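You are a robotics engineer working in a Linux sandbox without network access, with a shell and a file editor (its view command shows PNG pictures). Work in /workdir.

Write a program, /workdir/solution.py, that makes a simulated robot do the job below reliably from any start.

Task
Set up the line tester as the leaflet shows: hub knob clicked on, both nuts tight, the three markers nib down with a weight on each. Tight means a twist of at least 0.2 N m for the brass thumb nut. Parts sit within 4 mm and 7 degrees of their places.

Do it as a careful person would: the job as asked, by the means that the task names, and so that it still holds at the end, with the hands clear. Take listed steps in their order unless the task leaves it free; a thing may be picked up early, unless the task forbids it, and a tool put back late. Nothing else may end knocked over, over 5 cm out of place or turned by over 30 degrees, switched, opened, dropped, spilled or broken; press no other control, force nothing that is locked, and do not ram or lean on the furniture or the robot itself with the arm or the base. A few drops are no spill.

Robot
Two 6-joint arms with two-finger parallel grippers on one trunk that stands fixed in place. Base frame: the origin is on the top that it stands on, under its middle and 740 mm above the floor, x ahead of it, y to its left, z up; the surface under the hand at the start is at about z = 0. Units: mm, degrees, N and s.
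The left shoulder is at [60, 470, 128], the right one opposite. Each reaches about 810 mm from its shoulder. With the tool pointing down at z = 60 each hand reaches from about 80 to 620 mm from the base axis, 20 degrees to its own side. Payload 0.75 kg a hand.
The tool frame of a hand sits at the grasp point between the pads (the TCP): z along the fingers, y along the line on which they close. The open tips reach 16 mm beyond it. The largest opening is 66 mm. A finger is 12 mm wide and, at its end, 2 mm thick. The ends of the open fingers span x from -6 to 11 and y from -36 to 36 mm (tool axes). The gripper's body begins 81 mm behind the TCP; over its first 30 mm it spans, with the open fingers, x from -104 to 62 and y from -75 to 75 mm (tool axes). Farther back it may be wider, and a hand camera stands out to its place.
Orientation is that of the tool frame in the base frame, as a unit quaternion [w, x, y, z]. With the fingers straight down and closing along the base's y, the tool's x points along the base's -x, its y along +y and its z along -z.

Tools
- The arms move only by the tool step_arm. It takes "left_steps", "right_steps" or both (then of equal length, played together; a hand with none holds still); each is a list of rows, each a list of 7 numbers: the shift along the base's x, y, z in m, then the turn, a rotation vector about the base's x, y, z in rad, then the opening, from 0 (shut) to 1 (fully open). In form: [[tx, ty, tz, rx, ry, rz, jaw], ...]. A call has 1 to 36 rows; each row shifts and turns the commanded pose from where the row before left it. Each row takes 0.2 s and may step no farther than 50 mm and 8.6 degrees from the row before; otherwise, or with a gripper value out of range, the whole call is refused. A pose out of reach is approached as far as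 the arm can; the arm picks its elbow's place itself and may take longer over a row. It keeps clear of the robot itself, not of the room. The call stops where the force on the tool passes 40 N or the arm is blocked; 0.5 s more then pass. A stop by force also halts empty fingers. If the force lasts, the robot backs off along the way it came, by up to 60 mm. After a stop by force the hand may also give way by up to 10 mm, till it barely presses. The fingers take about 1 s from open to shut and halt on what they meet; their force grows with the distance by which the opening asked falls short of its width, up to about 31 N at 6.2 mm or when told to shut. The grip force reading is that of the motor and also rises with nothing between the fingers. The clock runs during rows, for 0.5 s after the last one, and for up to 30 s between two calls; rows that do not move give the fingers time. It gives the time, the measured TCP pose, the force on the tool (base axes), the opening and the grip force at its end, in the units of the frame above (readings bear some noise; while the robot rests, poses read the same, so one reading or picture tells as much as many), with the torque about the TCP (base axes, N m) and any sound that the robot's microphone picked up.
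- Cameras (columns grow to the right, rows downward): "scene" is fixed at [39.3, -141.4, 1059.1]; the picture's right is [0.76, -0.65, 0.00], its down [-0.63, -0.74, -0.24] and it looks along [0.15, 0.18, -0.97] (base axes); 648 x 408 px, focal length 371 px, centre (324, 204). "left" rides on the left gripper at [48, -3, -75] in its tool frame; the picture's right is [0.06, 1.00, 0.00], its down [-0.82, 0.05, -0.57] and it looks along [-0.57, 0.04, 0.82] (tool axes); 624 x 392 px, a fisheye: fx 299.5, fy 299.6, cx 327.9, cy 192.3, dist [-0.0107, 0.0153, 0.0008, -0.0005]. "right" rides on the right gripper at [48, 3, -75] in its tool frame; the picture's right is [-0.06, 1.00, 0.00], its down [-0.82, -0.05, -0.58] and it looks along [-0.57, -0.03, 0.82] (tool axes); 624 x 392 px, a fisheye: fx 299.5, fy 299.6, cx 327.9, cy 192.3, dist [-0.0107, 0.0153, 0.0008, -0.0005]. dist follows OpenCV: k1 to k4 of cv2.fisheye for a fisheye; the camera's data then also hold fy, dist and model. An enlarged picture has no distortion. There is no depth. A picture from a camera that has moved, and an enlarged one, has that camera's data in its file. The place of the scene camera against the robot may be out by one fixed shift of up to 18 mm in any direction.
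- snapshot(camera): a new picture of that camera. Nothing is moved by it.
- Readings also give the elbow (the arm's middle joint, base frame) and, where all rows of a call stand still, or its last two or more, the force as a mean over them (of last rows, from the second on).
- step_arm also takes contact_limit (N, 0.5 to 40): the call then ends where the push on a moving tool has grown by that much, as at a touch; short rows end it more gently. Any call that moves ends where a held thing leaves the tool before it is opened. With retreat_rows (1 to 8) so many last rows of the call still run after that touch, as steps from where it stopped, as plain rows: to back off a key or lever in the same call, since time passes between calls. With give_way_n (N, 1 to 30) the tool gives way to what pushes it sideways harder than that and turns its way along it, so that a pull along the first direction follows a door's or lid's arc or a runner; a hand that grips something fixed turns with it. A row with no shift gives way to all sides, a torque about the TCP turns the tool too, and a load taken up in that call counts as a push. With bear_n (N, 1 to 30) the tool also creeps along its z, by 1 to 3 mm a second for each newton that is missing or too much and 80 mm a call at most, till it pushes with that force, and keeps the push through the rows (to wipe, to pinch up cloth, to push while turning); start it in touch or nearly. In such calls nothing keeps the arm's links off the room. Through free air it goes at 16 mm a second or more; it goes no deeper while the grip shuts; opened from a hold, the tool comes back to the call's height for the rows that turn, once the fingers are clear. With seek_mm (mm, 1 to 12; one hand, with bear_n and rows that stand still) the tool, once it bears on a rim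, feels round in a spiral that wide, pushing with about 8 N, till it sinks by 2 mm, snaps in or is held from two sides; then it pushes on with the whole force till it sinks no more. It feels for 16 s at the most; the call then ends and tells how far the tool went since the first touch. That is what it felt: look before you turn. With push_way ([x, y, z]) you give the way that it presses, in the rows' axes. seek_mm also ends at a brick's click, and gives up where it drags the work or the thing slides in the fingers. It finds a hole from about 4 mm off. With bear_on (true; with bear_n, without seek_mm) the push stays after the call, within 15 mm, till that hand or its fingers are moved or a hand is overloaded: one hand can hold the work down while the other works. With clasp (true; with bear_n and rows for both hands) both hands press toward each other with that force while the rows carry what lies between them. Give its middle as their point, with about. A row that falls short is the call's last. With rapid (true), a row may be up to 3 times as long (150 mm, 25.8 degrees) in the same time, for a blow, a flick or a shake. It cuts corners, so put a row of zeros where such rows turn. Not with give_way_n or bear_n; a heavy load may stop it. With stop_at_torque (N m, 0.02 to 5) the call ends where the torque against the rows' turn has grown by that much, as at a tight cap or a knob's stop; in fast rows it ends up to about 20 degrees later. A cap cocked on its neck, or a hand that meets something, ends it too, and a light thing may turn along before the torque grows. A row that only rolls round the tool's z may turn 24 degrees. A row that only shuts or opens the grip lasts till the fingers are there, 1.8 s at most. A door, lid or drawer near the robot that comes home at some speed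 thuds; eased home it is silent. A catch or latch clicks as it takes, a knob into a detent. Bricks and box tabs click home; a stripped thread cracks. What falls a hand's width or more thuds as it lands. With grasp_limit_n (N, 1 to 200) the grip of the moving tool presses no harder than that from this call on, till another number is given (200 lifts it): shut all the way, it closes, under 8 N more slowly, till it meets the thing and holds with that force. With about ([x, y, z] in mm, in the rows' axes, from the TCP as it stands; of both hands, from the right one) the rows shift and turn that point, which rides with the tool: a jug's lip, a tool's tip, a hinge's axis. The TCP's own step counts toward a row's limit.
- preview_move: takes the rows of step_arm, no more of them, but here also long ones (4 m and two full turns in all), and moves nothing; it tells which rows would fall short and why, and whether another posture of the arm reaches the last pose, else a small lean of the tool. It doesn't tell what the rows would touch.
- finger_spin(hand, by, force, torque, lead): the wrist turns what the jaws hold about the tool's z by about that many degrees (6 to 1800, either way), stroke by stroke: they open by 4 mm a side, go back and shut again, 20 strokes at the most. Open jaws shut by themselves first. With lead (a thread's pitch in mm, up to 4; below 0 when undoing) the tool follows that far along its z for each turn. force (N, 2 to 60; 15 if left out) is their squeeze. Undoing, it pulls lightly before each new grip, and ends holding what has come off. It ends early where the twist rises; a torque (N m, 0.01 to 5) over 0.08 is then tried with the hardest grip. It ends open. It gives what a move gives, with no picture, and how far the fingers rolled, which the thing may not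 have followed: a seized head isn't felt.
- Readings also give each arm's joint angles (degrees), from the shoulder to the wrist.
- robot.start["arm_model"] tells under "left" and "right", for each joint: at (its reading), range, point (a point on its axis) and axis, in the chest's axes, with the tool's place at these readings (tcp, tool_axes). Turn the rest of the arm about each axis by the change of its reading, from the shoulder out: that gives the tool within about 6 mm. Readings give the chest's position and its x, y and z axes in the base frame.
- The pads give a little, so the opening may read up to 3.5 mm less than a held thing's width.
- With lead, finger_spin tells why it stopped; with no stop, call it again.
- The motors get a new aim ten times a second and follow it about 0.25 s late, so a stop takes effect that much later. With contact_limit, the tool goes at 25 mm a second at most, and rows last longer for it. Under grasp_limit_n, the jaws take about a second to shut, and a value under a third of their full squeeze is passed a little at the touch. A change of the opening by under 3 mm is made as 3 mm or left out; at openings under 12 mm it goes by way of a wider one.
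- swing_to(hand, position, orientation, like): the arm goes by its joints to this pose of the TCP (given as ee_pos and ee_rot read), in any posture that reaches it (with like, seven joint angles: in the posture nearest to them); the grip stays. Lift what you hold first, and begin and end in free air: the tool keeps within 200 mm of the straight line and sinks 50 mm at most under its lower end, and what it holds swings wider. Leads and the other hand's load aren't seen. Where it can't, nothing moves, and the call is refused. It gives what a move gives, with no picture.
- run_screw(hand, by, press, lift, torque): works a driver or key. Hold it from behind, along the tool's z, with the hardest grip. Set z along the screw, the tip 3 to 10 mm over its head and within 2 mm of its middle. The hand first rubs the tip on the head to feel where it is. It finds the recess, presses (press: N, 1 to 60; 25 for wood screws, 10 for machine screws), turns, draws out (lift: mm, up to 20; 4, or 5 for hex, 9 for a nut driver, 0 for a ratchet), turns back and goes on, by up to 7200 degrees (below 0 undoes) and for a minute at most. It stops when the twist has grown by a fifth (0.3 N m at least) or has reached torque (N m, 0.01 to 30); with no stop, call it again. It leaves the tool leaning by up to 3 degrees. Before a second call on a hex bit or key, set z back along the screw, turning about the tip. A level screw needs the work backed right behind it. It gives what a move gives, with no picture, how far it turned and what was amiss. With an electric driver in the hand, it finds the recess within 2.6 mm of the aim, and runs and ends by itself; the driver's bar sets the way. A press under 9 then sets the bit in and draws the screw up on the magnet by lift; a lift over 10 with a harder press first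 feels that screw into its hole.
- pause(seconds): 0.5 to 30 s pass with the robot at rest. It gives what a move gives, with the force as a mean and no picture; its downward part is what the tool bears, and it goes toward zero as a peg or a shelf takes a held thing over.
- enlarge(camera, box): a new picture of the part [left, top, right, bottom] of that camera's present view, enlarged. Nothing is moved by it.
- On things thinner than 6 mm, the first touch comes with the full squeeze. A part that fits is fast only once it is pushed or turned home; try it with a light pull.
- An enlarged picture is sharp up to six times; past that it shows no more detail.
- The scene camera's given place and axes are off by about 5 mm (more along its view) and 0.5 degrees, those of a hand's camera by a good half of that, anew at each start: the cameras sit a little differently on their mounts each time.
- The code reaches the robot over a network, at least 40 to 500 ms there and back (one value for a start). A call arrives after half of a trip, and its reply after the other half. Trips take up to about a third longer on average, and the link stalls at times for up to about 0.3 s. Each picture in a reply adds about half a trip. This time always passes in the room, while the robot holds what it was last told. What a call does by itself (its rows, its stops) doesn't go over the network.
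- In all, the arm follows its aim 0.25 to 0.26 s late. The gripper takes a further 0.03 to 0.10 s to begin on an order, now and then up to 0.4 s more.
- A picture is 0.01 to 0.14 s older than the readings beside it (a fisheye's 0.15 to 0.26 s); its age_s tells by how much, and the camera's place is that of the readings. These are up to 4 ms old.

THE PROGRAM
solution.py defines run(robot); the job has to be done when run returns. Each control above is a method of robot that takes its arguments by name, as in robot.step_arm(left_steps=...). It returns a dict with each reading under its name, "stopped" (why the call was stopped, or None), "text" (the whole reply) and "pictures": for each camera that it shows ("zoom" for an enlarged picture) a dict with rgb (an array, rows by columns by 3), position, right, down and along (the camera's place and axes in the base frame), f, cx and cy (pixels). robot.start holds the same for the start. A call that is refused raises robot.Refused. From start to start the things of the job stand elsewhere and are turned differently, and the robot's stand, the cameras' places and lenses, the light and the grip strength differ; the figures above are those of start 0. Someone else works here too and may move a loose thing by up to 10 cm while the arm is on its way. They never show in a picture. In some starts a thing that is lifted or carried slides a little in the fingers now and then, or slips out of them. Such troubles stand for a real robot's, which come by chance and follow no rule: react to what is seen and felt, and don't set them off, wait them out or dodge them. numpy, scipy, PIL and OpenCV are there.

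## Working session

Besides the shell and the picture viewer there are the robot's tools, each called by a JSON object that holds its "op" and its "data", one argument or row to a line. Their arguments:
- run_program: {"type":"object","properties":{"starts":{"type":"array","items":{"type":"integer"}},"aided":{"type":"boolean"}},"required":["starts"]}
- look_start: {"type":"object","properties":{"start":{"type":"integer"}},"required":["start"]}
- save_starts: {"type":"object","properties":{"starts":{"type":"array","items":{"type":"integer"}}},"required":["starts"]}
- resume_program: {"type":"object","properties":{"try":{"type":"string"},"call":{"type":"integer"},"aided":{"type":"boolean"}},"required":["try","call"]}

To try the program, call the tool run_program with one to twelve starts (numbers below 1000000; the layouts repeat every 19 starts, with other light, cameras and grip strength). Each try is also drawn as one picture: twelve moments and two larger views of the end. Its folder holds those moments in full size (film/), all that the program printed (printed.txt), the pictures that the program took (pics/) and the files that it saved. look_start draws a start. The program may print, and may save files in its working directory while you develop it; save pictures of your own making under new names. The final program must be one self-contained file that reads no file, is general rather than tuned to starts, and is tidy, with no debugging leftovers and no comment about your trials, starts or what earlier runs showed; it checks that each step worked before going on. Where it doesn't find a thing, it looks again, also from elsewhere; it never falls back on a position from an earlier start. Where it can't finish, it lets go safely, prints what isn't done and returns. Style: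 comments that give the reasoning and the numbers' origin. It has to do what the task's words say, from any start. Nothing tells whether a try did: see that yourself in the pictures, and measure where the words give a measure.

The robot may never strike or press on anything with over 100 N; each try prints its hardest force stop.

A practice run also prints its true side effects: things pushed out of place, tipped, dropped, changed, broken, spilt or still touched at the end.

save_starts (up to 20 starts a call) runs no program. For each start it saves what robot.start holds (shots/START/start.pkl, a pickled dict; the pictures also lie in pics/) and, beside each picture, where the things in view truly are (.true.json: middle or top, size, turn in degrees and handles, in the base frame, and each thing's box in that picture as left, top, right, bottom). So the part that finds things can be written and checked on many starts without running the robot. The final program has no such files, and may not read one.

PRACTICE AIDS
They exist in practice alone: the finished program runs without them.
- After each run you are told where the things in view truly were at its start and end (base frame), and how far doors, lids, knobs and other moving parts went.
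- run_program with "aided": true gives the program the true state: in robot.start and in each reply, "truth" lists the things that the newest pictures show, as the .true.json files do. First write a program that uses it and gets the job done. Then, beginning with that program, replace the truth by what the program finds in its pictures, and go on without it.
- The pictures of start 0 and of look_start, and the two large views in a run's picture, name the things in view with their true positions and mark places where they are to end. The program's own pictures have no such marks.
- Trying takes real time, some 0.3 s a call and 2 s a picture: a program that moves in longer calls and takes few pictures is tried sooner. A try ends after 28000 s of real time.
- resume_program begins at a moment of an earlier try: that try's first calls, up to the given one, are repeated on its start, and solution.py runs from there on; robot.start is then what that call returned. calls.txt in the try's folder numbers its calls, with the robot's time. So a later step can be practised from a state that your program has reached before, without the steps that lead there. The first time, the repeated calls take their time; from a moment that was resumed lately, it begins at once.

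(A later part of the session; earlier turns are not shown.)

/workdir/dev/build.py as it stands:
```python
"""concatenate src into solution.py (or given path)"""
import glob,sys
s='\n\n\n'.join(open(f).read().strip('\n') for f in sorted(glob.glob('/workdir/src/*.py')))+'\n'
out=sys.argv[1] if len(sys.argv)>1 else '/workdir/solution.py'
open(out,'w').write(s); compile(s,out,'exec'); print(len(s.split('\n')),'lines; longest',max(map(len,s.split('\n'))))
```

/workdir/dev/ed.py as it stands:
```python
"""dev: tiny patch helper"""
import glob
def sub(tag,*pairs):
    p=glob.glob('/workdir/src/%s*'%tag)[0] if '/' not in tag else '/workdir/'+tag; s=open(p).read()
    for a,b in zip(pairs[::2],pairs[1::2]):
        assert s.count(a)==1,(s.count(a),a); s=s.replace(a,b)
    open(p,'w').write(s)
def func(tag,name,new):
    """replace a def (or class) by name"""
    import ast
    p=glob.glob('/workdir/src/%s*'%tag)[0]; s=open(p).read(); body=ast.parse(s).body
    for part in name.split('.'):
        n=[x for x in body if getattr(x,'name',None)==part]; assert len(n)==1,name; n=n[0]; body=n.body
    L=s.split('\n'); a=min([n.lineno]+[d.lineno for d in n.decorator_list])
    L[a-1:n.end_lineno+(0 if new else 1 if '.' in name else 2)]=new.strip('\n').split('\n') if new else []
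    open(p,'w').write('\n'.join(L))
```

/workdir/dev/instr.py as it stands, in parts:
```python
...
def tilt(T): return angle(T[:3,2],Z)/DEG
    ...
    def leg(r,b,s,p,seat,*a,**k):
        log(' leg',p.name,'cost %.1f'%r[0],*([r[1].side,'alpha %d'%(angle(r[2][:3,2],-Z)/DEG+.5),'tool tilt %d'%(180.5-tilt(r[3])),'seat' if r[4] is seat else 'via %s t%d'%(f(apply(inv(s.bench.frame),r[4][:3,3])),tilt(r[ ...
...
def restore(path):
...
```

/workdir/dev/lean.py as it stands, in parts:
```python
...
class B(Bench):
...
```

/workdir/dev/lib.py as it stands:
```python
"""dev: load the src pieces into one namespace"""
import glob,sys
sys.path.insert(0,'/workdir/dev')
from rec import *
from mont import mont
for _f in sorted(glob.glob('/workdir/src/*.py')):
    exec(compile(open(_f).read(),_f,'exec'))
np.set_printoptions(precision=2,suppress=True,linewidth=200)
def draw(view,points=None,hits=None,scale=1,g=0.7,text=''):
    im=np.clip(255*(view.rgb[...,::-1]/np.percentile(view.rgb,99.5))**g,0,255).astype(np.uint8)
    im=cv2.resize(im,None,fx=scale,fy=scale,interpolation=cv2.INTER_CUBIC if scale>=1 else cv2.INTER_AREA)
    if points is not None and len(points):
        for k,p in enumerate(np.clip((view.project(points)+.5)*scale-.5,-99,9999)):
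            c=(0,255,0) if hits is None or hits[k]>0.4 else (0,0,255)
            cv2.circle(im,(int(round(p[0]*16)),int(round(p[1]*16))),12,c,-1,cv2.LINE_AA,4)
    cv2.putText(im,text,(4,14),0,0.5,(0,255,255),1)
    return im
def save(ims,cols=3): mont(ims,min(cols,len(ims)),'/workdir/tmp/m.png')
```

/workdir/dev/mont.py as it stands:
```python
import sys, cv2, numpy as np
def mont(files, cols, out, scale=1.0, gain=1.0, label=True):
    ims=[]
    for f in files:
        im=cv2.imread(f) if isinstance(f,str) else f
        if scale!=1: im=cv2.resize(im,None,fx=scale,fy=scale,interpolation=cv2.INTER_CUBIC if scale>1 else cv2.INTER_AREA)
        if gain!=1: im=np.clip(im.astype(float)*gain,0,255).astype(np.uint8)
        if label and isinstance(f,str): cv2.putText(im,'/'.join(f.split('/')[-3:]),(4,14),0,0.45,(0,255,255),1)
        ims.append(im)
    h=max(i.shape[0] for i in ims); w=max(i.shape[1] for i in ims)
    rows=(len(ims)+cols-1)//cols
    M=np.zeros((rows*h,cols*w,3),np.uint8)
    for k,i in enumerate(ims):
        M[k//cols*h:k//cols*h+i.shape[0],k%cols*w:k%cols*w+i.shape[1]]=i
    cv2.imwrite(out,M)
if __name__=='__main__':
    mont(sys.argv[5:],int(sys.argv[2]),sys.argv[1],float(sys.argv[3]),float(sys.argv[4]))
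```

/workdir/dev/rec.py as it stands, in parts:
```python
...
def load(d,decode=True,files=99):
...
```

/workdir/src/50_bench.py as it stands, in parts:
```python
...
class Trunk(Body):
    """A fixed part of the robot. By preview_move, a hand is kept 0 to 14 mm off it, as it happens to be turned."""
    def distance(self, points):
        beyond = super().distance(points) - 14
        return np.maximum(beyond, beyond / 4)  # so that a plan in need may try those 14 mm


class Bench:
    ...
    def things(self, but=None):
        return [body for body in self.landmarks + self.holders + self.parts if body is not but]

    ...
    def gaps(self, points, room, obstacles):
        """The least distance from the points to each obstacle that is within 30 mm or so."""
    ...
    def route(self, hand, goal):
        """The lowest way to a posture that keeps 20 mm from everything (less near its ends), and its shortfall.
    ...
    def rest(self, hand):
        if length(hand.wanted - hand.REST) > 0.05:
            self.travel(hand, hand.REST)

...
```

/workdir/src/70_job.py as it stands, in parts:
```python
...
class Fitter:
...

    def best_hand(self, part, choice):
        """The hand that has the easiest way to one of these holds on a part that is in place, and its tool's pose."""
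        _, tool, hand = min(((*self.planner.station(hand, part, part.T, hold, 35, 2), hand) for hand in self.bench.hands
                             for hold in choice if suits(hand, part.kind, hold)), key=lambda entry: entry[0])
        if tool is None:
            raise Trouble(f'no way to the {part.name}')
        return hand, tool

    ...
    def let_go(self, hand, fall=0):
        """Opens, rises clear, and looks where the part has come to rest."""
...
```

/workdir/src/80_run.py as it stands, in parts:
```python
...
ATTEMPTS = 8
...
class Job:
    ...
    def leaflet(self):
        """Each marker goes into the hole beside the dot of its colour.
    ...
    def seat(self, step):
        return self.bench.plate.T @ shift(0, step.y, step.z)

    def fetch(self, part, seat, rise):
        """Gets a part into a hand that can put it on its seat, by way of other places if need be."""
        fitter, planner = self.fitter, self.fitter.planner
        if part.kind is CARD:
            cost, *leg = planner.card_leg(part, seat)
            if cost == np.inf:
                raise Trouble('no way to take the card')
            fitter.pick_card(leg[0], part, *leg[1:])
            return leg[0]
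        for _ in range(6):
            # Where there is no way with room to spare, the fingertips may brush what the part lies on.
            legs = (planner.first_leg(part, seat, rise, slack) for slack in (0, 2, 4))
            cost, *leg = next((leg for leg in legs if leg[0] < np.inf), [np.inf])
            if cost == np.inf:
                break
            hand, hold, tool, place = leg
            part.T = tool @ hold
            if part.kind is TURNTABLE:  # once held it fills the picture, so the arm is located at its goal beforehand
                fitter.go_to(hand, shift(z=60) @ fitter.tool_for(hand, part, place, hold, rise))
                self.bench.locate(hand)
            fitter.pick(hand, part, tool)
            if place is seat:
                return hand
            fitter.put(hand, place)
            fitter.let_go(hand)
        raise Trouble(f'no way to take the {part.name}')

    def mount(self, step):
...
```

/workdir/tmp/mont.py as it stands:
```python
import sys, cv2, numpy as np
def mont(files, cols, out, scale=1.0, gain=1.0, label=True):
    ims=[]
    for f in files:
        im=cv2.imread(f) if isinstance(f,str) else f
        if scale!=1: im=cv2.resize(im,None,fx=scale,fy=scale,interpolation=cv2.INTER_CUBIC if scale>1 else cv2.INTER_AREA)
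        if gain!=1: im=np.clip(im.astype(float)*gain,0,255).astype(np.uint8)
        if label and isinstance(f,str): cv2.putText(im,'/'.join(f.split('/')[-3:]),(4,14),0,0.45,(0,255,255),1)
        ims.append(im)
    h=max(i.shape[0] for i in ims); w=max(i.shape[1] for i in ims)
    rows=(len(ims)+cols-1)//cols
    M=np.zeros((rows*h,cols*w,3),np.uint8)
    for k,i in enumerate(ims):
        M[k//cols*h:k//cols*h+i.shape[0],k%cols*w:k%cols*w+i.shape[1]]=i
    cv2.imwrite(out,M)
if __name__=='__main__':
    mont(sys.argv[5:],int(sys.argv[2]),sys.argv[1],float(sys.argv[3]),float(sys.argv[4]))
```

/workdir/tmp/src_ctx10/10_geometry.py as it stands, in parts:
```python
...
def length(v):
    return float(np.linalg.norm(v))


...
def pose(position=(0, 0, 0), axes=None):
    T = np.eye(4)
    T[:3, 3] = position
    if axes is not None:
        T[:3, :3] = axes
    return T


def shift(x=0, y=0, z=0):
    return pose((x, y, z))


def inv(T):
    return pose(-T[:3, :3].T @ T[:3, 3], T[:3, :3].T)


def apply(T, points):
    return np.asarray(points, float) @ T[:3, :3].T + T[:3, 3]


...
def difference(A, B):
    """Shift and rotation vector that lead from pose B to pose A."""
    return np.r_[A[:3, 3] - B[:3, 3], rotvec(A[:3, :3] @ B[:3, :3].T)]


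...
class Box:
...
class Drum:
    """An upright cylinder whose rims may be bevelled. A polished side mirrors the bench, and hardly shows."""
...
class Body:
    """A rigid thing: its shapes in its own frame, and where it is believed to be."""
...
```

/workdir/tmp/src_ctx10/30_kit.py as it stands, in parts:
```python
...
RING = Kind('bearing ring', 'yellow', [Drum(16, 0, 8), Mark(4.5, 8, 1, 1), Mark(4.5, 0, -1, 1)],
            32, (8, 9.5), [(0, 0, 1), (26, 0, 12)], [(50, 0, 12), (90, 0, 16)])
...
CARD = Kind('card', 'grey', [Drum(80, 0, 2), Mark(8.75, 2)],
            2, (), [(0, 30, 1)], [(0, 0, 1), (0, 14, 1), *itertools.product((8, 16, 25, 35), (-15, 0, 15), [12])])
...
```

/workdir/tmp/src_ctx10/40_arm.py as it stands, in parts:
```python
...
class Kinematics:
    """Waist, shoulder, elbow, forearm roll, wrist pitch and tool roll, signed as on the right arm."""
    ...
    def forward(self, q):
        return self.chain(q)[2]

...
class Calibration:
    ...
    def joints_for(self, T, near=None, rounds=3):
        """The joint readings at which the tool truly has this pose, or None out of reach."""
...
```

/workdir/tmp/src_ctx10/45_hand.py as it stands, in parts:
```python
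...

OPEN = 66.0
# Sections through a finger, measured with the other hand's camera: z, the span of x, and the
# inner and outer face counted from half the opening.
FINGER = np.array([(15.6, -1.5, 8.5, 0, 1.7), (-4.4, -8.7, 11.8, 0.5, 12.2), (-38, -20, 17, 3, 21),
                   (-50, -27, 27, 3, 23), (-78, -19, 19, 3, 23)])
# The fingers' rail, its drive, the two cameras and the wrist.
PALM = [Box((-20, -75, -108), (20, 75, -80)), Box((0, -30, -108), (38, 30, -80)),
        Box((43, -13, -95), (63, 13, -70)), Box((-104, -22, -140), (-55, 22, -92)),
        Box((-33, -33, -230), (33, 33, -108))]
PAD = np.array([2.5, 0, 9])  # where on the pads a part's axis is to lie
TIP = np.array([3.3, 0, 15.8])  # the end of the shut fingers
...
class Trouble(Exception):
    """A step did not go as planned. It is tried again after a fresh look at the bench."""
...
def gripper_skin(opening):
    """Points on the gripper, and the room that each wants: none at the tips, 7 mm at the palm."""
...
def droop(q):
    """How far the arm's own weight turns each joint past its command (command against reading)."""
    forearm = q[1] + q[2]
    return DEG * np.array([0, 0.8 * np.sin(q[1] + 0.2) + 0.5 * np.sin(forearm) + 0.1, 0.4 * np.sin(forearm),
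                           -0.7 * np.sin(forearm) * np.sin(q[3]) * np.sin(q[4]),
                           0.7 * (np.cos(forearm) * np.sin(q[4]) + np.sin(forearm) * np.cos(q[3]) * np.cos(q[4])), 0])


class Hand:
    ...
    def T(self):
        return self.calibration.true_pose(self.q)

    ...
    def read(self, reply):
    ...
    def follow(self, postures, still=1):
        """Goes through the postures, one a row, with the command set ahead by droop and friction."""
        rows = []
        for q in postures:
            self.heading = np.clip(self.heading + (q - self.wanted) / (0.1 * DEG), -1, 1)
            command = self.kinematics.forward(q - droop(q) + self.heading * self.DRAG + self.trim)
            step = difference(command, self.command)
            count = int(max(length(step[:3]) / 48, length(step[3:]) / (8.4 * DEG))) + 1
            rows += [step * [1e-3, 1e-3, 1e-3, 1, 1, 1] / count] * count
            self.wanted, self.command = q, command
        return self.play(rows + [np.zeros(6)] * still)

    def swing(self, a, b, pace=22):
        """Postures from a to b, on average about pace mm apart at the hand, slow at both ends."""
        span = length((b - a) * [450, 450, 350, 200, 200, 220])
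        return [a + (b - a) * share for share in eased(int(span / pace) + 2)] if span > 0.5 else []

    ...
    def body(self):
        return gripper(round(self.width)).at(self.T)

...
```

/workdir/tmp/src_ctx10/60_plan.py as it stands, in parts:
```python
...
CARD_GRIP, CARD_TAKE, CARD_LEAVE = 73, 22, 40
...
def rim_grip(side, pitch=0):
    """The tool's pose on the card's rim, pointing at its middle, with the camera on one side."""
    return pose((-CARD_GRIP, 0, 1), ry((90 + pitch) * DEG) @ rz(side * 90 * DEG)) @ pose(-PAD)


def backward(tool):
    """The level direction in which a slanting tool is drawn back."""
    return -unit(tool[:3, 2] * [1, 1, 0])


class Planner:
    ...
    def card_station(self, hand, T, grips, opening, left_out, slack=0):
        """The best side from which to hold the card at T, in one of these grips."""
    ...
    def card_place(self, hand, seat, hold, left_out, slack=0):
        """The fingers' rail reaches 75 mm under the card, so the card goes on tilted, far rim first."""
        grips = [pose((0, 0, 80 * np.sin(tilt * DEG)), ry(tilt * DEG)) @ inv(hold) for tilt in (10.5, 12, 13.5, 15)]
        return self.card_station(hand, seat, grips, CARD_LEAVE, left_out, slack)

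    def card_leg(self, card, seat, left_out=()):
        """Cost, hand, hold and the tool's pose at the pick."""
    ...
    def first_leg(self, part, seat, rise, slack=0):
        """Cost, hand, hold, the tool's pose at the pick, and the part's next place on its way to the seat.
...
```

```bash
cd /workdir && cat > tmp/p4.py <<'E'
from lib import *
from scipy.optimize import differential_evolution
D=pickle.load(open('/workdir/tmp/prev.pkl','rb'))
st=pickle.load(open('/workdir/shots/0/start.pkl','rb'))
K={s:Kinematics(st,s) for s in('left','right')}
P,room=gripper_skin(35)
ok=np.array(['in reach' in t for *_,t in D]); y=np.where(ok,1,-1)
short=np.array([0 if o else float(re.findall(r'short by ([\d.]+)',d[3])[0]) for d,o in zip(D,ok)])
Ts=np.array([pose(-K[s].shoulder*[1,1,0])@K[s].forward(q) for s,q,_,_ in D])
pts=np.array([apply(T,P) for T in Ts]).astype('f4')
r=np.hypot(pts[...,0],pts[...,1]); z=pts[...,2]
def drum(r,z,R,H):
    a,b=r-R,z-H
    return np.hypot(np.maximum(a,0),np.maximum(b,0))+np.minimum(np.maximum(a,b),0)
# which part of the gripper is nearest, and to which drum
n=len(P); grp=np.zeros(n,int)
for k,b in enumerate(PALM): grp[(b.distance(P)<0.01)&(grp==0)]=k+2
grp[(grp==0)&(P[:,2]<-20)]=1
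d1,d2=drum(r,z,110,72),drum(r,z,64,160)
F=np.array([[d[:,grp==g].min(1) for g in range(7)] for d in(d1,d2)]).reshape(14,-1).T
names=[a+b for a in('low ','high ') for b in 'tip finger rail drive cam d405 motor'.split()]
def loss(m): 
    g=(F-m).min(1); return np.logaddexp(0,-y*g/2.5).sum()
res=differential_evolution(loss,[(-10,45)]*14,seed=0,maxiter=300,popsize=10,tol=1e-4)
print(res.fun,((F-res.x).min(1)*y<0).sum())
for nme,m,f in zip(names,res.x,F.T): print(nme,round(m),'least accepted',np.sort(f[ok])[:4].round())
g=np.array([d[2] for d in D]); print('now',min((np.logaddexp(0,-y*(g-m)/2.5).sum(),((g-m)*y<0).sum(),m) for m in range(20)))
E
time dev/py tmp/p4.py
```

```text
96.21335379249966 38
low tip 8 least accepted [ 4.  6.  7. 10.]
low finger 11 least accepted [-2.  4.  5.  6.]
low rail 7 least accepted [ 1.  7.  7. 11.]
low drive 13 least accepted [18. 20. 22. 23.]
low cam -10 least accepted [2. 4. 5. 5.]
low d405 3 least accepted [12. 13. 16. 18.]
low motor 8 least accepted [38. 39. 39. 42.]
high tip 21 least accepted [50. 52. 53. 56.]
high finger 40 least accepted [39. 41. 42. 42.]
high rail 27 least accepted [15. 18. 19. 20.]
high drive 10 least accepted [ 9. 20. 21. 22.]
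high cam -8 least accepted [-2. -2. -1.  6.]
high d405 -10 least accepted [-5. -5. -4. -3.]
high motor -1 least accepted [ 3. 19. 22. 27.]
now (np.float64(247.86948762292735), np.int64(72), 5)
real	0m1.045s
user	0m0.979s
sys	0m0.045s
```

```bash
cd /workdir && cat > tmp/p5.py <<'E'
exec(open('/workdir/tmp/p4.py').read().split('# which part')[0])
R_,t_=Ts[:,:3,:3],Ts[:,:3,3]
def W(p): return np.einsum('nij,kj->nki',R_,np.asarray(p,float))+t_[:,None]
def foot(w,a):
    r=np.hypot(w[...,0]-a[4],w[...,1]); r2=np.hypot(w[...,0],w[...,1])
    return np.minimum(drum(r,w[...,2],a[0],a[1]),drum(r2,w[...,2],a[2],a[3]))
FB=[(60,130),(20,110),(0,100),(100,220),(-15,15)]
def spheres(a):
    w=W([(0,0,z) for z in(10,-15,-40,-65,-90,-130)]); return (foot(w,a)-a[5:11]).min(1)
def two(a):
    w=W([(0,s*y,z) for y,z in zip(a[5:9],(10,-25,-60,-92)) for s in(-1,0,1)]); return (foot(w,a)-np.repeat(a[9:13],3)).min(1)
def skin(op):
    P,_=gripper_skin(op); P=P[(abs(P[:,0])<40)]; P=P[ConvexHull(P).vertices] if 0 else P[::3]; w=W(P).astype('f4')
    return lambda a:(foot(w,a)-a[5]).min(1)
for name,g,b in(('spheres',spheres,[(0,110)]*6),('two',two,[(0,80)]*4+[(0,60)]*4),('skin35',skin(35),[(0,40)]),('skin66',skin(66),[(0,40)])):
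    res=differential_evolution(lambda a:np.logaddexp(0,-y*g(a)/2.5).sum(),FB+b,seed=0,maxiter=150,popsize=8,tol=1e-3,polish=False)
    G=g(res.x); print(name,round(res.fun),(G*y<0).sum(),res.x.round(),'worst refused',np.sort(G[~ok])[-4:].round(),'worst ok',np.sort(G[ok])[:4].round())
E
time dev/py tmp/p5.py
```

```text
spheres 217 70 [128.  85.  39. 158.  -3.   8.  22.  11.  41.  31.  66.] worst refused [13. 14. 14. 15.] worst ok [-23. -21. -18. -17.]
two 75 32 [102.  78.  67. 183.   1.  23.  34.  37.  52.  20.  30.  40.  36.] worst refused [4. 5. 7. 9.] worst ok [-9. -7. -6. -6.]
skin35 93 42 [ 93.  62.  69. 113.  -1.  28.] worst refused [ 8.  8. 10. 13.] worst ok [-13.  -8.  -6.  -6.]
skin66 72 30 [104.  79.  27. 191.   3.   9.] worst refused [4. 5. 6. 7.] worst ok [-6. -5. -5. -5.]
real	0m47.784s
user	0m47.235s
sys	0m0.071s
```

```bash
cd /workdir && ls -t tmp/*.py | head -12; for f in $(ls -t tmp/*.py | sed -n 4,8p); do echo "== $f"; [ $(wc -l < $f) -lt 60 ] && cat $f; done; tail -3 runs/043_start76/calls.txt | cut -c1-250
```

```text
tmp/p5.py
tmp/p4.py
tmp/p3.py
tmp/p2.py
tmp/p1.py
tmp/solution_041.py
tmp/e3.py
tmp/e2.py
tmp/e1.py
tmp/l3.py
tmp/solution_037.py
tmp/p.py
== tmp/p2.py
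from lib import *
D=pickle.load(open('/workdir/tmp/prev.pkl','rb'))
print(collections.Counter(re.sub(r'[-\d.]+(, )?','',t)[:150] for *_,t in D).most_common(8))
for lo in range(-12,45,5):
    s=[('in reach' in t) for _,_,g,t in D if lo<=g<lo+5]; print(lo,len(s),sum(s))
== tmp/p1.py
from lean import *
b=B(); b.frame=shift(359,70,0); b.landmarks=[BOARD.at(b.frame),PLATE.at(b.frame)]; b.holders=[]; b.parts=[CARD.at(shift(409,-200,39))]
for f in sorted(glob.glob('/workdir/runs/044_start83/pics/*.json')): print(f[-16:],json.load(open(f))['position'])
v=View(pic(sorted(glob.glob('/workdir/runs/044_start83/pics/*zoom.json'))[1])); given=v.T
T=pose([412.1,-99.3,45.2],Rotation.from_quat(np.roll([-0.135,-0.61,0.779,-0.062],-1)).as_matrix()); v.screens=[gripper(42).at(T)]
fit=b.register(v,(v.eye,any_way(8,3))); print(fit.share)
T=v.T@inv(given)@T; print(T); post=apply(inv(T),[359,-44,109]); print('post top in tool',post)
pts,room=gripper_skin(42); print(len(pts))
for dz in (0,-5,-10,-15,-20): print(dz,(b.plate.distance(apply(T,pts)+dz*Z)-room).min())
ims=[]
for f in sorted(glob.glob('/workdir/runs/044_start83/pics/*zoom.json'))[2:]:
    v=View(pic(f)); v.screens=[gripper(42).at(T)]
    b.landmarks=[BOARD.at(b.frame),PLATE.at(b.frame)]; fit=b.register(v,(v.eye,any_way(8,3))); print(fit and fit.share)
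    im=draw(v,visible_edges(v,b.landmarks)[0],scale=2,g=.45)
    for box in PALM:
        c=box.hulls[0]; p=(v.project(apply(T,c))*2+.5).round().astype(int)
        for i,j in itertools.combinations(range(8),2):
            if (c[i]!=c[j]).sum()==1: cv2.line(im,tuple(map(int,p[i])),tuple(map(int,p[j])),(0,0,255),1)
    ims.append(im[350:1200,250:1000])
cv2.imwrite('/workdir/tmp/m.png',np.hstack(ims))
== tmp/solution_041.py
== tmp/e3.py
from ed import *
sub('80','LEANS = (3.2, 3.2, 3.2, 3.3, 3.4, 3.6, 4)','LEANS = (3, 3, 3, 3.1, 3.2, 3.3, 3.5, 4)')
== tmp/e2.py
from ed import *
sub('70','''        tool = pose(goal + 4 * Z, align(hand.source[:3, 2], Z) @ hand.source[:3, :3]) @ inv(hand.hold)
        hand.glide(shift(z=4) @ hand.aim)
        short = 1.5  # it is crept up on, since going too far drags the nib too far
        tool = pose(-short * way) @ tool
        for _ in range(8):
            hand.glide(tool, 2, 2)
            short = (goal - apply(hand.T, foot)) @ way
            if short < 0.4:
                break
            tool = pose(min(0.7 * short, 1) * way) @ tool
''','''        hand.glide(shift(z=5) @ hand.aim)
        # The last 2 mm are crept, since going too far drags the nib too far.
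        tool = pose(goal - 2 * way + 5 * Z, align(hand.source[:3, 2], Z) @ hand.source[:3, :3]) @ inv(hand.hold)
        for _ in range(8):
            hand.glide(tool, 2, 2)
            short = (goal - apply(hand.T, foot)) * (X + Y)
            if short @ way < 0.4:
                break
            tool = pose(min(0.7, 1 / length(short)) * short) @ tool
''','PLAY = 2.2 ','PLAY = 1.5 ')
1370 3148.1 s enlarge
1371 3148.7 s enlarge
1372 3158.5 s step_arm
```

```bash
cd /workdir && cat > tmp/p6.py <<'E'
from lib import *
import glob,os,json
d='/workdir/runs/043_start76'
calls=[(int(l.split()[0]),l.split()[1]) for l in open(d+'/calls.txt') if l.split()[3] in('enlarge','snapshot')]
fs=sorted(glob.glob(d+'/pics/*.png'),key=lambda f:int(os.path.basename(f).split('_')[0])); fs=[f for f in fs if int(os.path.basename(f).split('_')[0])>0]
foot=Body([Drum(110,0,72),Drum(64,72,160)],shift(60,470,0)); foot2=Body([Drum(104,0,79),Drum(27,72,191)],shift(63,470,0))
last=None
for c,f in zip(calls,fs):
    j=json.load(open(f[:-3]+'json'))
    if j['position'][2]>300 or j['position'][1]<200: continue
    R=np.array([j['right'],j['down'],j['along']]).T; M=Rotation.from_matrix(np.array([[.06,1,0],[-.82,.05,-.57],[-.57,.035,.82]]).T).as_matrix()
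    Rt=R@M.T; T=pose(np.array(j['position'])-Rt@np.array([48,-3,-75]),Rt)
    if last is not None and length(difference(T,last))<1: continue
    last=T; o=[]
    P,room=gripper_skin(35); P2,_=gripper_skin(66); P2=P2[abs(P2[:,0])<40]
    a=[(foot.distance(apply(T,P)-dz*Z)-room).min()-14 for dz in(0,17,40)]
    b=[foot2.distance(apply(T,P2)-dz*Z).min()-9 for dz in(0,17,40)]
    if min(a)<40: print(c,T[:3,3].round(),T[:3,2].round(2),T[:3,0].round(2),np.round(a),np.round(b))
E
dev/py tmp/p6.py
```

```text
(93, '185.6') [178. 350. 131.] [-0.2  -0.08 -0.98] [ 0.93  0.31 -0.22] [45. 33. 21.] [38. 27. 16.]
(97, '199.5') [122. 304. 122.] [ 0.28  0.34 -0.9 ] [-0.6  -0.67 -0.44] [45. 36. 28.] [39. 31. 24.]
(100, '207.2') [157. 342. 133.] [-0.    0.01 -1.  ] [-0.93  0.36  0.  ] [39. 27. 19.] [41. 29. 21.]
(108, '240.6') [213. 358. 125.] [ 0.44  0.03 -0.9 ] [-0.9  -0.04 -0.44] [29. 21. 12.] [56. 46. 32.]
(602, '1410.2') [212. 357. 122.] [ 0.44  0.02 -0.9 ] [-0.9  -0.03 -0.44] [27. 20. 10.] [54. 43. 30.]
(610, '1436.8') [178. 352. 128.] [-0.21 -0.07 -0.97] [ 0.92  0.31 -0.22] [41. 30. 19.] [35. 23. 13.]
(614, '1451.0') [119. 305. 121.] [ 0.29  0.34 -0.9 ] [-0.6  -0.67 -0.44] [43. 34. 25.] [37. 29. 22.]
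(617, '1458.7') [156. 344. 133.] [-0. -0. -1.] [-0.93  0.37  0.  ] [36. 24. 16.] [39. 27. 18.]
(735, '1752.7') [260. 366.  62.] [-0.03 -0.5  -0.87] [ 0.07  0.86 -0.5 ] [34. 20.  6.] [42. 29. 20.]
(741, '1762.5') [258. 364.  57.] [-0.03 -0.49 -0.87] [ 0.07  0.87 -0.49] [29. 15.  4.] [37. 25. 19.]
(756, '1816.7') [154. 343.  60.] [-0.17 -0.   -0.99] [-0.99  0.01  0.17] [  1.  -4. -14.] [ -1.  -3. -12.]
(844, '1974.6') [178. 351. 128.] [-0.2  -0.08 -0.98] [ 0.93  0.31 -0.22] [42. 30. 20.] [35. 24. 14.]
(848, '1988.8') [120. 305. 120.] [ 0.28  0.33 -0.9 ] [-0.6  -0.67 -0.44] [42. 34. 25.] [37. 29. 22.]
(851, '1996.4') [156. 343. 132.] [-0.  0. -1.] [-0.93  0.36  0.  ] [36. 25. 17.] [39. 27. 18.]
(937, '2165.7') [178. 351. 128.] [-0.2  -0.08 -0.98] [ 0.93  0.3  -0.22] [42. 30. 20.] [35. 24. 14.]
(941, '2179.7') [119. 306. 119.] [ 0.28  0.33 -0.9 ] [-0.6  -0.67 -0.44] [41. 33. 24.] [36. 28. 21.]
(944, '2187.4') [156. 343. 131.] [-0.  0. -1.] [-0.93  0.37  0.  ] [35. 24. 17.] [38. 27. 18.]
(1029, '2350.7') [178. 350. 130.] [-0.2  -0.08 -0.98] [ 0.93  0.31 -0.22] [43. 31. 20.] [37. 25. 15.]
(1033, '2364.9') [120. 305. 120.] [ 0.28  0.34 -0.9 ] [-0.6  -0.67 -0.44] [43. 34. 26.] [37. 29. 22.]
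(1036, '2372.6') [156. 343. 132.] [ 0.  0. -1.] [-0.93  0.36  0.  ] [37. 25. 17.] [39. 27. 18.]
(1123, '2541.2') [128. 336. 129.] [ 0.23  0.05 -0.97] [-0.94 -0.23 -0.24] [ 21.   4. -14.] [25.  9. -4.]
(1127, '2556.1') [181. 385. 117.] [-0.25 -0.34 -0.9 ] [ 0.53  0.73 -0.43] [14.  1. -9.] [ 13.  -1. -11.]
(1130, '2563.8') [154. 340. 131.] [ 0.01  0.01 -1.  ] [0.02 1.   0.01] [37. 28. 17.] [37. 26. 17.]
(1217, '2740.5') [177. 351. 127.] [-0.2  -0.08 -0.98] [ 0.93  0.31 -0.22] [41. 29. 19.] [34. 23. 13.]
(1221, '2754.5') [119. 305. 118.] [ 0.28  0.34 -0.9 ] [-0.6  -0.67 -0.44] [41. 33. 24.] [36. 28. 21.]
(1224, '2762.1') [155. 343. 131.] [-0.  0. -1.] [-0.93  0.37  0.  ] [35. 24. 16.] [38. 26. 17.]
(1228, '2788.6') [147. 341.  59.] [ 0.    0.27 -0.96] [ 1.   -0.01 -0.  ] [ 3. -1. -7.] [ 1. -2. -6.]
(1234, '2798.6') [147. 339.  56.] [ 0.01  0.26 -0.97] [ 1.   -0.01  0.01] [ 4. -1. -8.] [ 2. -2. -7.]
```

```bash
cd /workdir && cp -r src tmp/src_041 && cat dev/resume.py && tail -2 runs/045_start76/calls.txt runs/045_start83/calls.txt && grep -n CHECKPOINT runs/045_start76/trace.txt runs/045_start83/trace.txt; grep -n "PALM" src/* dev/*.py; (time dev/py dev/plan0.py runs/045_start83 runs/045_start76) 2>&1
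```

```text
import sys; sys.path.insert(0,'/workdir/dev')
import instr, lib
def run(robot):
    rb=instr.install(robot); job=instr.restore('/workdir/runs/CK.pkl')
    for h in job.bench.hands: h.read(robot.start)
    lib.Job.__init__=lambda s,r: s.__dict__.update(job.__dict__); lib.Job.begin=lambda s: None; lib.run(rb)
src/45_hand.py:11:PALM = [Box((-20, -75, -108), (20, 75, -80)), Box((0, -30, -108), (38, 30, -80)),
src/45_hand.py:33:    return Body(fingers + [PALM[0], *PALM[3:]])
src/45_hand.py:44:    for box in PALM:
045_start83 ring:r0/0(21)<OUT[1 6]>l0/0(10) turn:l0/0(7) card:8 knob:r20/20(7) slee:r10/10(6) slee:l10/10(6) brid:l0/0(6) nut:r0/0(9) nut:l0/0(9) bush:r30/30(9) bush:r20/20(8) bush:r140/40(21)l60/30(11) mark:l10/11(6) mark:l20/19(6) mark:l60/30(12) weig:l10/10(7) weig:l20/20(7) weig:l90/15(26)l60/30(9)
045_start76 ring:r0/0(9) turn:l10/10(6) card:8 knob:r10/10(6) slee:r10/10(5) slee:l20/20(6) brid:r10/10(6) nut:r0/0(8) nut:l0/0(10) bush:r20/20(7) bush:r0/0(6) bush:r30/30(7) mark:l30/29(6) mark:l40/39(7) mark:l20/20(6) weig:l20/20(7) weig:l60/30(10) weig:l100/10(16)l60/30(9)

real	1m27.302s
user	2m8.001s
sys	0m0.121stail: option used in invalid context -- 2
```

```bash
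cd /workdir
echo runs/036_start0 runs/019_start20 runs/020_start21 runs/027_start22 runs/020_start23 runs/016_start5 runs/019_start25 runs/023_start26 runs/027_start27 runs/019_start28 runs/016_start10 runs/023_start30 runs/027_start31 runs/020_start32 runs/023_start33 runs/027_start34 runs/019_start35 runs/020_start36 runs/023_start37 > dev/all19.txt
dev/py dev/plan0.py $(cat dev/all19.txt) > tmp/plan_old.txt 2>&1; cat tmp/plan_old.txt
```

```text
036_start0 ring:r0/0(8) turn:l20/20(7) card:8 knob:r10/10(6) slee:r10/10(5) slee:l20/20(6) brid:r10/10(6) nut:r0/0(7) nut:l0/0(10) bush:r20/20(7) bush:r0/0(6) bush:r30/30(7) mark:l30/30(6) mark:l40/40(7) mark:l20/20(6) weig:l20/20(7) weig:l60/30(10) weig:l110/20(18)l60/30(9)
019_start20 ring:r20/4(8) turn:l20/20(6) card:8 knob:r0/0(6) slee:r10/10(5) slee:l40/40(7) brid:r10/10(6) nut:r0/0(7) nut:l30/30(13)l0/0(7) bush:r20/20(6) bush:r0/0(6) bush:r20/20(7) mark:l30/29(6) mark:l40/40(7) mark:l20/19(6) weig:l20/20(6) weig:l40/40(7) weig:l20/20(6)
020_start21 ring:r0/0(8) turn:l10/10(7) card:9 knob:r10/10(6) slee:r10/10(5) slee:r90/0(17)r50/40(9) brid:r0/0(6) nut:r0/0(7) nut:l0/0(7) bush:r20/20(7) bush:r140/40(17)r60/30(9) bush:r20/20(7) mark:l30/29(6) mark:l40/39(7) mark:l20/19(6) weig:l20/20(7) weig:l40/40(8) weig:l110/19(17)l60/30(9)
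027_start22 ring:r30/7(8) turn:l10/10(7) card:8 knob:r10/10(6) slee:r10/10(5) slee:r90/1(17)r50/40(9) brid:r10/10(6) nut:r0/0(7) nut:l20/20(13)l0/0(7) bush:r20/20(7) bush:r140/40(18)l60/30(9) bush:r30/30(7) mark:l30/30(6) mark:l40/40(7) mark:l20/19(6) weig:l20/20(7) weig:l40/40(7) weig:l100/10(16)l60/30(9)
020_start23 ring:r30/30(9) turn:l0/0(6) card:8 knob:r30/30(7) slee:r10/10(6) slee:l10/10(5) brid:l0/0(6) nut:r0/0(7) nut:l0/0(8) bush:r40/40(7) bush:r20/20(6) bush:r140/40(18)l60/30(9) mark:l10/9(6) mark:l30/29(6) mark:l10/10(6) weig:l10/10(6) weig:l20/20(7) weig:l10/10(6)
016_start5 ring:r0/0(8) turn:l10/10(7) card:9 knob:r10/10(6) slee:r10/10(5) slee:r90/2(16)r50/40(9) brid:r10/10(6) nut:r0/0(7) nut:l30/30(14)l0/0(7) bush:r20/20(6) bush:r0/0(6) bush:r20/20(7) mark:l30/29(6) mark:l40/39(7) mark:l20/19(6) weig:l20/20(7) weig:l40/40(7) weig:l60/31(9)
019_start25 ring:r20/20(9) turn:l0/0(6) card:7 knob:r30/30(7) slee:r10/10(6) slee:r50/40(16)e39![-4] brid:l0/0(6) nut:r0/0(7) nut:l0/1(7) bush:r130/50(19)r60/30(9) bush:r20/20(6) bush:l50/50(9) mark:l10/9(6) mark:l20/18(6) mark:l10/9(6) weig:l0/0(6) weig:l20/20(6) weig:l0/0(6)
023_start26 ring:r0/0(20)<OUT[-1  6]>e44l0/0(9) turn:l0/0(6) card:8 knob:r30/30(7) slee:r10/10(6) slee:l10/10(6) brid:l0/0(6) nut:r0/0(9) nut:l0/0(8) bush:r40/40(9) bush:r20/20(8) bush:r140/40(20)l60/30(10) mark:l10/9(6) mark:l20/19(6) mark:l0/1(6) weig:l10/10(7) weig:l20/20(7) weig:l90/15(27)l60/30(9)
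027_start27 ring:r30/4(11) turn:l0/0(6) card:7 knob:r30/30(7) slee:r10/10(6) slee:r50/50(11)e41 brid:l0/0(6) nut:r0/0(7) nut:l30/30(15)l0/0(8) bush:r40/40(8) bush:r20/20(7) bush:r140/40(19)l60/30(10) mark:l10/11(6) mark:l20/19(6) mark:l0/1(5) weig:l0/0(6) weig:l60/29(9) weig:~~l90/30(36)l60/30(9)
019_start28 ring:r20/20(12) turn:l0/0(6) card:8 knob:r90/0(15)r50/40(9) slee:r10/10(6) slee:r60/30(17)l30/30(7) brid:l0/0(6) nut:r0/0(7) nut:l140/40(28)l50/40(17)l0/0(7) bush:r40/40(8) bush:r20/20(7) bush:r40/40(10) mark:l10/9(6) mark:l30/30(6) mark:l10/9(6) weig:l10/10(6) weig:~l0/0(18)l20/20(6) weig:l10/10(6)
016_start10 ring:r30/13(11) turn:l20/20(6) card:8 knob:r0/0(6) slee:r10/10(5) slee:r30/30(6) brid:r10/10(6) nut:r0/0(10) nut:l0/0(7) bush:r20/20(7) bush:r0/0(6) bush:r140/40(18)l60/30(9) mark:l30/29(6) mark:l40/40(7) mark:l20/19(6) weig:l20/20(7) weig:l40/40(8) weig:l30/6(6)
023_start30 ring:r0/0(8) turn:l20/20(6) card:8 knob:r0/0(6) slee:r10/10(5) slee:l30/30(6) brid:r10/10(6) nut:r0/0(7) nut:l20/20(14)l0/0(7) bush:r20/20(7) bush:r0/0(6) bush:r30/30(7) mark:l30/29(6) mark:l40/39(7) mark:l20/19(6) weig:l20/20(7) weig:l60/31(9) weig:l60/30(9)
027_start31 ring:~r0/0(11) turn:l10/10(7) card:9 knob:r0/0(6) slee:r60/31(10) slee:r30/30(6) brid:r0/0(6) nut:r0/0(7) nut:l20/20(13)l0/0(7) bush:r10/10(7) bush:r0/0(6) bush:r20/20(7) mark:l30/29(6) mark:l40/39(7) mark:l20/19(6) weig:l30/30(8) weig:l40/40(7) weig:l20/20(7)
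020_start32 ring:r0/0(8)<OUT[ 3 -1]> turn:l10/10(6) card:8 knob:r0/0(6) slee:r10/10(5) slee:r30/30(6) brid:r10/10(6) nut:r0/0(7) nut:l0/0(7) bush:r20/20(7) bush:r0/0(6) bush:r20/20(7) mark:l30/29(6) mark:l40/39(7) mark:l20/19(6) weig:l20/20(7) weig:l40/40(7) weig:l20/20(6)
023_start33 ring:r0/0(8) turn:l20/20(6) card:8 knob:r0/0(6) slee:r20/20(6) slee:r30/30(7) brid:r0/0(6) nut:r0/0(7) nut:l0/15(12) bush:r20/20(7) bush:r0/0(6) bush:r20/20(7) mark:l30/29(6) mark:l40/40(7) mark:l20/19(6) weig:l20/20(7) weig:l40/40(7) weig:l10/10(6)
027_start34 ring:r20/20(9) turn:l0/1(6) card:8 knob:r30/5(6) slee:r10/10(6) slee:r50/50(11)e43 brid:l0/0(6) nut:r0/1(7) nut:~l30/18(18)l0/0(8) bush:l20/20(7) bush:r20/20(6) bush:r40/40(10) mark:l10/9(6) mark:l20/19(6) mark:l0/0(6) weig:l0/0(6) weig:l20/19(7) weig:l50/41(9)
019_start35 ring:r20/20(9) turn:l0/0(6) card:8 knob:r30/30(7) slee:r10/10(6) slee:r60/30(11) brid:l0/0(6) nut:l40/23(18)r0/0(7) nut:l30/30(13)l0/0(7) bush:l30/30(7) bush:r20/20(7) bush:r40/40(10) mark:l10/9(6) mark:l20/19(6) mark:l10/9(5) weig:l0/0(6) weig:l10/10(8)e44 weig:l60/30(9)
020_start36 ring:r20/20(11) turn:l0/0(6) card:7 knob:r30/30(7) slee:r10/10(6) slee:l50/50(8) brid:l0/0(6) nut:r0/0(7) nut:l0/0(7) bush:l20/20(7) bush:r20/20(7) bush:r140/40(18)l60/30(9) mark:l10/9(6) mark:l20/19(6) mark:l0/1(6) weig:l10/10(7) weig:l30/30(7) weig:l60/30(9)
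023_start37 ring:r20/20(9) turn:l0/0(8) card:7 knob:r40/15(7) slee:l30/30(6) slee:r50/50(11)e41 brid:l0/0(6) nut:r0/1(7) nut:l0/0(11) bush:r40/40(8) bush:r20/20(7) bush:r40/40(10) mark:l10/10(6) mark:l30/30(6) mark:l0/1(6) weig:l0/0(8) weig:l20/20(7) weig:l20/20(7)
```

```bash
cd /workdir && cat > tmp/e4.py <<'E'
from ed import *
sub('45','''# The fingers' rail, its drive, the two cameras and the wrist.
PALM = [Box((-20, -75, -108), (20, 75, -80)), Box((0, -30, -108), (38, 30, -80)),
        Box((43, -13, -95), (63, 13, -70)), Box((-104, -22, -140), (-55, 22, -92)),
        Box((-33, -33, -230), (33, 33, -108))]
''','''# The palm's bulk: the wrist, the fingers' rail and the rear camera. Then the rail's guides, its drive and the camera.
BULK = [Box((-33, -33, -230), (33, 33, -108)), Box((-20, -75, -108), (20, 75, -80)),
        Box((-104, -22, -140), (-55, 22, -92))]
PALM = BULK + [Box((-12, -73, -80), (12, 73, -71)), Box((0, -30, -108), (38, 30, -80)),
               Box((43, -13, -95), (63, 13, -70))]
''','Body(fingers + [PALM[0], *PALM[3:]])','Body(fingers + BULK)',
'''    for box in PALM:
        grid = np.array(list(itertools.product(*(np.linspace(a, b, int((b - a) / 22) + 2)
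''','''    for box in PALM:
        apart = 22 if box is BULK[0] else 12  # ahead of the wrist, no 8 mm post may pass between the points' rooms
        grid = np.array(list(itertools.product(*(np.linspace(a, b, int((b - a) / apart) + 2)
''',
'''            rows += [step * [1e-3, 1e-3, 1e-3, 1, 1, 1] / count] * count
''','''            rows += [step * ROW_UNITS / count] * count
''',
'''OPEN = 66.0
''','''OPEN = 66.0
ROW_UNITS = np.array([1e-3, 1e-3, 1e-3, 1, 1, 1])  # a row's shift is in metres
''',
'''    def swing(self, a, b, pace=22):
''','''    def would_follow(self, postures):
        """Whether the robot, which keeps clear of itself by a model of its own, lets the arm go this way."""
        commands = [self.command] + [self.kinematics.forward(q - droop(q)) for q in postures]
        steps = [[*map(float, difference(b, a) * ROW_UNITS), self.jaw / OPEN] for a, b in zip(commands, commands[1:])]
        return 'fall short' not in self.robot.preview_move(**{self.side + '_steps': steps})['text']

    def swing(self, a, b, pace=22):
''')
sub('70','''    def best_hand(self, part, choice):
''','''    def is_barred(self, hand, tool):
        """Whether the robot would not let the hand come down to a pose that is next to its own body."""
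        bench, q = self.bench, hand.joints_for(tool, hand.REST)
        if bench.gaps(*hand.skin(q, OPEN), bench.furniture[1:]).min() > 15:
            return False
        for each in bench.hands:
            bench.rest(each)
        descent = [hand.joints_for(shift(z=z) @ tool, q) for z in (35, 20, 0)]
        way = bench.route(hand, descent[0])[0]
        return not hand.would_follow(way[::len(way) // 30 + 1] + descent)

    def best_hand(self, part, choice):
''')
sub('80','''    def fetch(self, part, seat, rise):
''','''    def next_leg(self, part, seat, rise):
        """The best plan for a part's next move among those that the robot will carry out."""
        planner = self.fitter.planner
        for _ in range(ATTEMPTS):
            # Where there is no way with room to spare, the fingertips may brush what the part lies on.
            legs = (planner.first_leg(part, seat, rise, slack) for slack in (0, 2, 4))
            cost, *leg = next((leg for leg in legs if leg[0] < np.inf), [np.inf])
            if cost == np.inf:
                raise Trouble(f'no way to take the {part.name}')
            hand, _, tool, _ = leg
            if not self.fitter.is_barred(hand, tool):
                break
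            planner.failed.append(tool)
        return leg

    def fetch(self, part, seat, rise):
''','''        fitter, planner = self.fitter, self.fitter.planner
        if part.kind is CARD:
            cost, *leg = planner.card_leg(part, seat)
''','''        fitter = self.fitter
        if part.kind is CARD:
            cost, *leg = fitter.planner.card_leg(part, seat)
''','''            # Where there is no way with room to spare, the fingertips may brush what the part lies on.
            legs = (planner.first_leg(part, seat, rise, slack) for slack in (0, 2, 4))
            cost, *leg = next((leg for leg in legs if leg[0] < np.inf), [np.inf])
            if cost == np.inf:
                break
            hand, hold, tool, place = leg
''','''            hand, hold, tool, place = self.next_leg(part, seat, rise)
''','''            fitter.let_go(hand)
        raise Trouble(f'no way to take the {part.name}')
''','''            fitter.let_go(hand)
        raise Trouble(f'the {part.name} does not come to lie as planned')
''')
E
dev/py tmp/e4.py && dev/py dev/build.py tmp/new.py && dev/py -c "
from lib import *
print(len(gripper_skin(35)[0]))" && (timeout 570 dev/py dev/plan0.py runs/045_start83 runs/045_start76 runs/023_start26 runs/027_start27 runs/019_start28 runs/027_start34)
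```

```text
2435 lines; longest 120
1004
045_start83 ring:r0/0(21)<OUT[1 6]>l0/0(10) turn:l0/0(7) card:8 knob:r20/20(7) slee:r10/10(6) slee:l10/10(6) brid:l0/0(6) nut:r0/0(9) nut:l0/0(9) bush:r30/30(9) bush:r20/20(8) bush:r140/40(21)l60/30(11) mark:l10/11(6) mark:l20/19(6) mark:l60/30(12) weig:l10/10(7) weig:l20/20(7) weig:l90/15(26)l60/30(9)
045_start76 ring:r0/0(9) turn:l10/10(6) card:inf knob:r10/10(6) slee:r10/10(5) slee:l20/20(6) brid:r10/10(6) nut:r0/0(8) nut:l0/0(10) bush:r20/20(7) bush:r0/0(6) bush:r30/30(7) mark:l30/29(6) mark:l40/39(7) mark:l20/20(6) weig:l20/20(7) weig:l60/30(10) weig:l100/10(16)l60/30(9)
023_start26 ring:r0/0(20)<OUT[-1  6]>e44l0/0(9) turn:l0/0(6) card:8 knob:r30/30(7) slee:r10/10(6) slee:l10/10(6) brid:l0/0(6) nut:r0/0(9) nut:l0/0(8) bush:r40/40(9) bush:r20/20(8) bush:r140/40(20)l60/30(10) mark:l10/9(6) mark:l20/19(6) mark:l0/1(6) weig:l10/10(7) weig:l20/20(7) weig:l90/15(27)l60/30(9)
027_start27 ring:r30/4(11) turn:l0/0(6) card:8 knob:r30/30(7) slee:r10/10(6) slee:r50/50(11)e41 brid:l0/0(6) nut:r0/0(7) nut:l30/30(15)l0/0(8) bush:r40/40(8) bush:r20/20(7) bush:r140/40(19)l60/30(10) mark:l10/11(6) mark:l20/19(6) mark:l0/1(5) weig:l0/0(6) weig:l60/29(9) weig:~~l90/30(36)l60/30(9)
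019_start28 ring:r20/20(12) turn:l0/0(6) card:8 knob:r90/0(15)r50/40(9) slee:r10/10(6) slee:r60/30(17)l30/30(7) brid:l0/0(6) nut:r0/0(7) nut:l140/40(28)l50/40(17)l0/0(7) bush:r40/40(8) bush:r20/20(7) bush:r40/40(10) mark:l10/9(6) mark:l30/30(6) mark:l10/9(6) weig:l10/10(6) weig:~l0/0(18)l20/20(6) weig:l10/10(6)
027_start34 ring:r20/20(9) turn:l0/1(6) card:8 knob:r30/5(6) slee:r10/10(6) slee:r50/50(11)e43 brid:l0/0(6) nut:r0/1(7) nut:~l30/18(18)l0/0(8) bush:l20/20(7) bush:r20/20(6) bush:r40/40(10) mark:l10/9(6) mark:l20/19(6) mark:l0/0(6) weig:l0/0(6) weig:l30/30(7) weig:l50/41(9)
```

```bash
cd /workdir && dev/py tmp/p1.py; cat > tmp/p7.py <<'E'
from instr import *
job=restore('runs/045_start83/ck_0.pkl'); B=job.bench; Pl=job.fitter.planner; job.steps=job.leaflet(); st=job.steps[0]
part=[p for p in B.parts if p.kind is RING][0]
c,h,hold,tool,place=Pl.first_leg(part,job.seat(st),st.depth+20,0)
print(c,(inv(B.frame)@tool).round(2),'post top in tool',apply(inv(tool)@B.frame,[0,-114,109]))
job=restore('runs/045_start76/ck_0.pkl'); B=job.bench; Pl=job.fitter.planner; job.steps=job.leaflet()
for st in job.steps[:2]:
    p=[p for p in B.parts if p.kind is st.kind][0]; p.T=job.seat(st); p.mounted=True
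card=[p for p in B.parts if p.kind is CARD][0]; seat=job.seat(job.steps[2])
obs=[b for b in B.things()+B.furniture if b is not card]
for hand in B.hands:
  for side in(-1,1):
    hold=inv(rim_grip(side))
    print(hand.side,side,'take',Pl.card_station(hand,card.T,[rim_grip(side,p) for p in(14,24,28,32,36,43,50)],CARD_TAKE,[card])[0],'put',[round(Pl.card_place(hand,seat,hold,[card],s)[0],1) for s in(0,1,2,4)])
    t=Pl.card_place(hand,seat,hold,[card],4)[1]
    if t is not None:
        q=hand.calibration.joints_for(t,hand.LEVEL); pts,room=hand.skin(q,CARD_LEAVE); print('  tilt',tilt(t@hold),(inv(B.frame)@t)[:3,2].round(2))
        for off in(-3*Z,15*backward(t),30*backward(t),25*Z):
          for i,b in enumerate(obs):
            g=b.distance(pts+off)-room
            if g.min()<2: print('    ',off.round(),i,getattr(b,'name',''),g.min().round(1),apply(inv(t),pts[g.argmin()]).round())
E
dev/py tmp/p7.py
```

```text
cs/135_left.json [278.4, 466.3, 382.1]
s/136_right.json [409.3, -122.8, 131.9]
s/137_scene.json [128.1, 755.5, 806.9]
cs/138_zoom.json [128.1, 755.5, 806.9]
cs/139_zoom.json [409.3, -122.8, 131.9]
cs/142_zoom.json [249.3, 158.6, 268.8]
cs/144_zoom.json [358.7, 198.4, 267.9]
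0.897843730866916
[[ -0.22  -0.97  -0.07 417.61]
 [ -0.92   0.23  -0.32 -89.63]
 [  0.33  -0.    -0.94  46.68]
 [  0.     0.     0.     1.  ]]
post top in tool [ -8.43  67.41 -69.17]
1004
0 -3.325982282218979
-5 -3.5759759707795196
-10 -4.646308296151597
-15 -5.367834607644114
-20 -5.367834607644114
0.8128593175163124
0.7555336974227902
21.351189587289824 [[   0.02   -1.     -0.01   51.97]
 [  -1.     -0.02   -0.   -171.92]
 [   0.      0.01   -1.     27.58]
 [   0.      0.      0.      1.  ]] post top in tool [-58.63  51.38 -81.28]
right -1 take 4.087250984997315 put [inf, inf, np.float64(8.5), np.float64(8.5)]
  tilt 15.000000000427692 [ 0.48  0.84 -0.26]
     [-0. -0. -3.] 1  -1.7 [-12.  73. -71.]
right 1 take 3.58745607571603 put [inf, np.float64(7.8), np.float64(7.8), np.float64(7.8)]
  tilt 15.000000000427692 [ 0.57  0.78 -0.26]
     [-0. -0. -3.] 1  -0.9 [ -4. -73. -71.]
left -1 take inf put [np.float64(4.3), np.float64(4.3), np.float64(4.3), np.float64(4.3)]
  tilt 15.000000000427692 [-0.3  -0.92 -0.26]
left 1 take inf put [np.float64(4.2), np.float64(4.2), np.float64(4.2), np.float64(4.2)]
  tilt 15.000000000427692 [-0.39 -0.88 -0.26]
```

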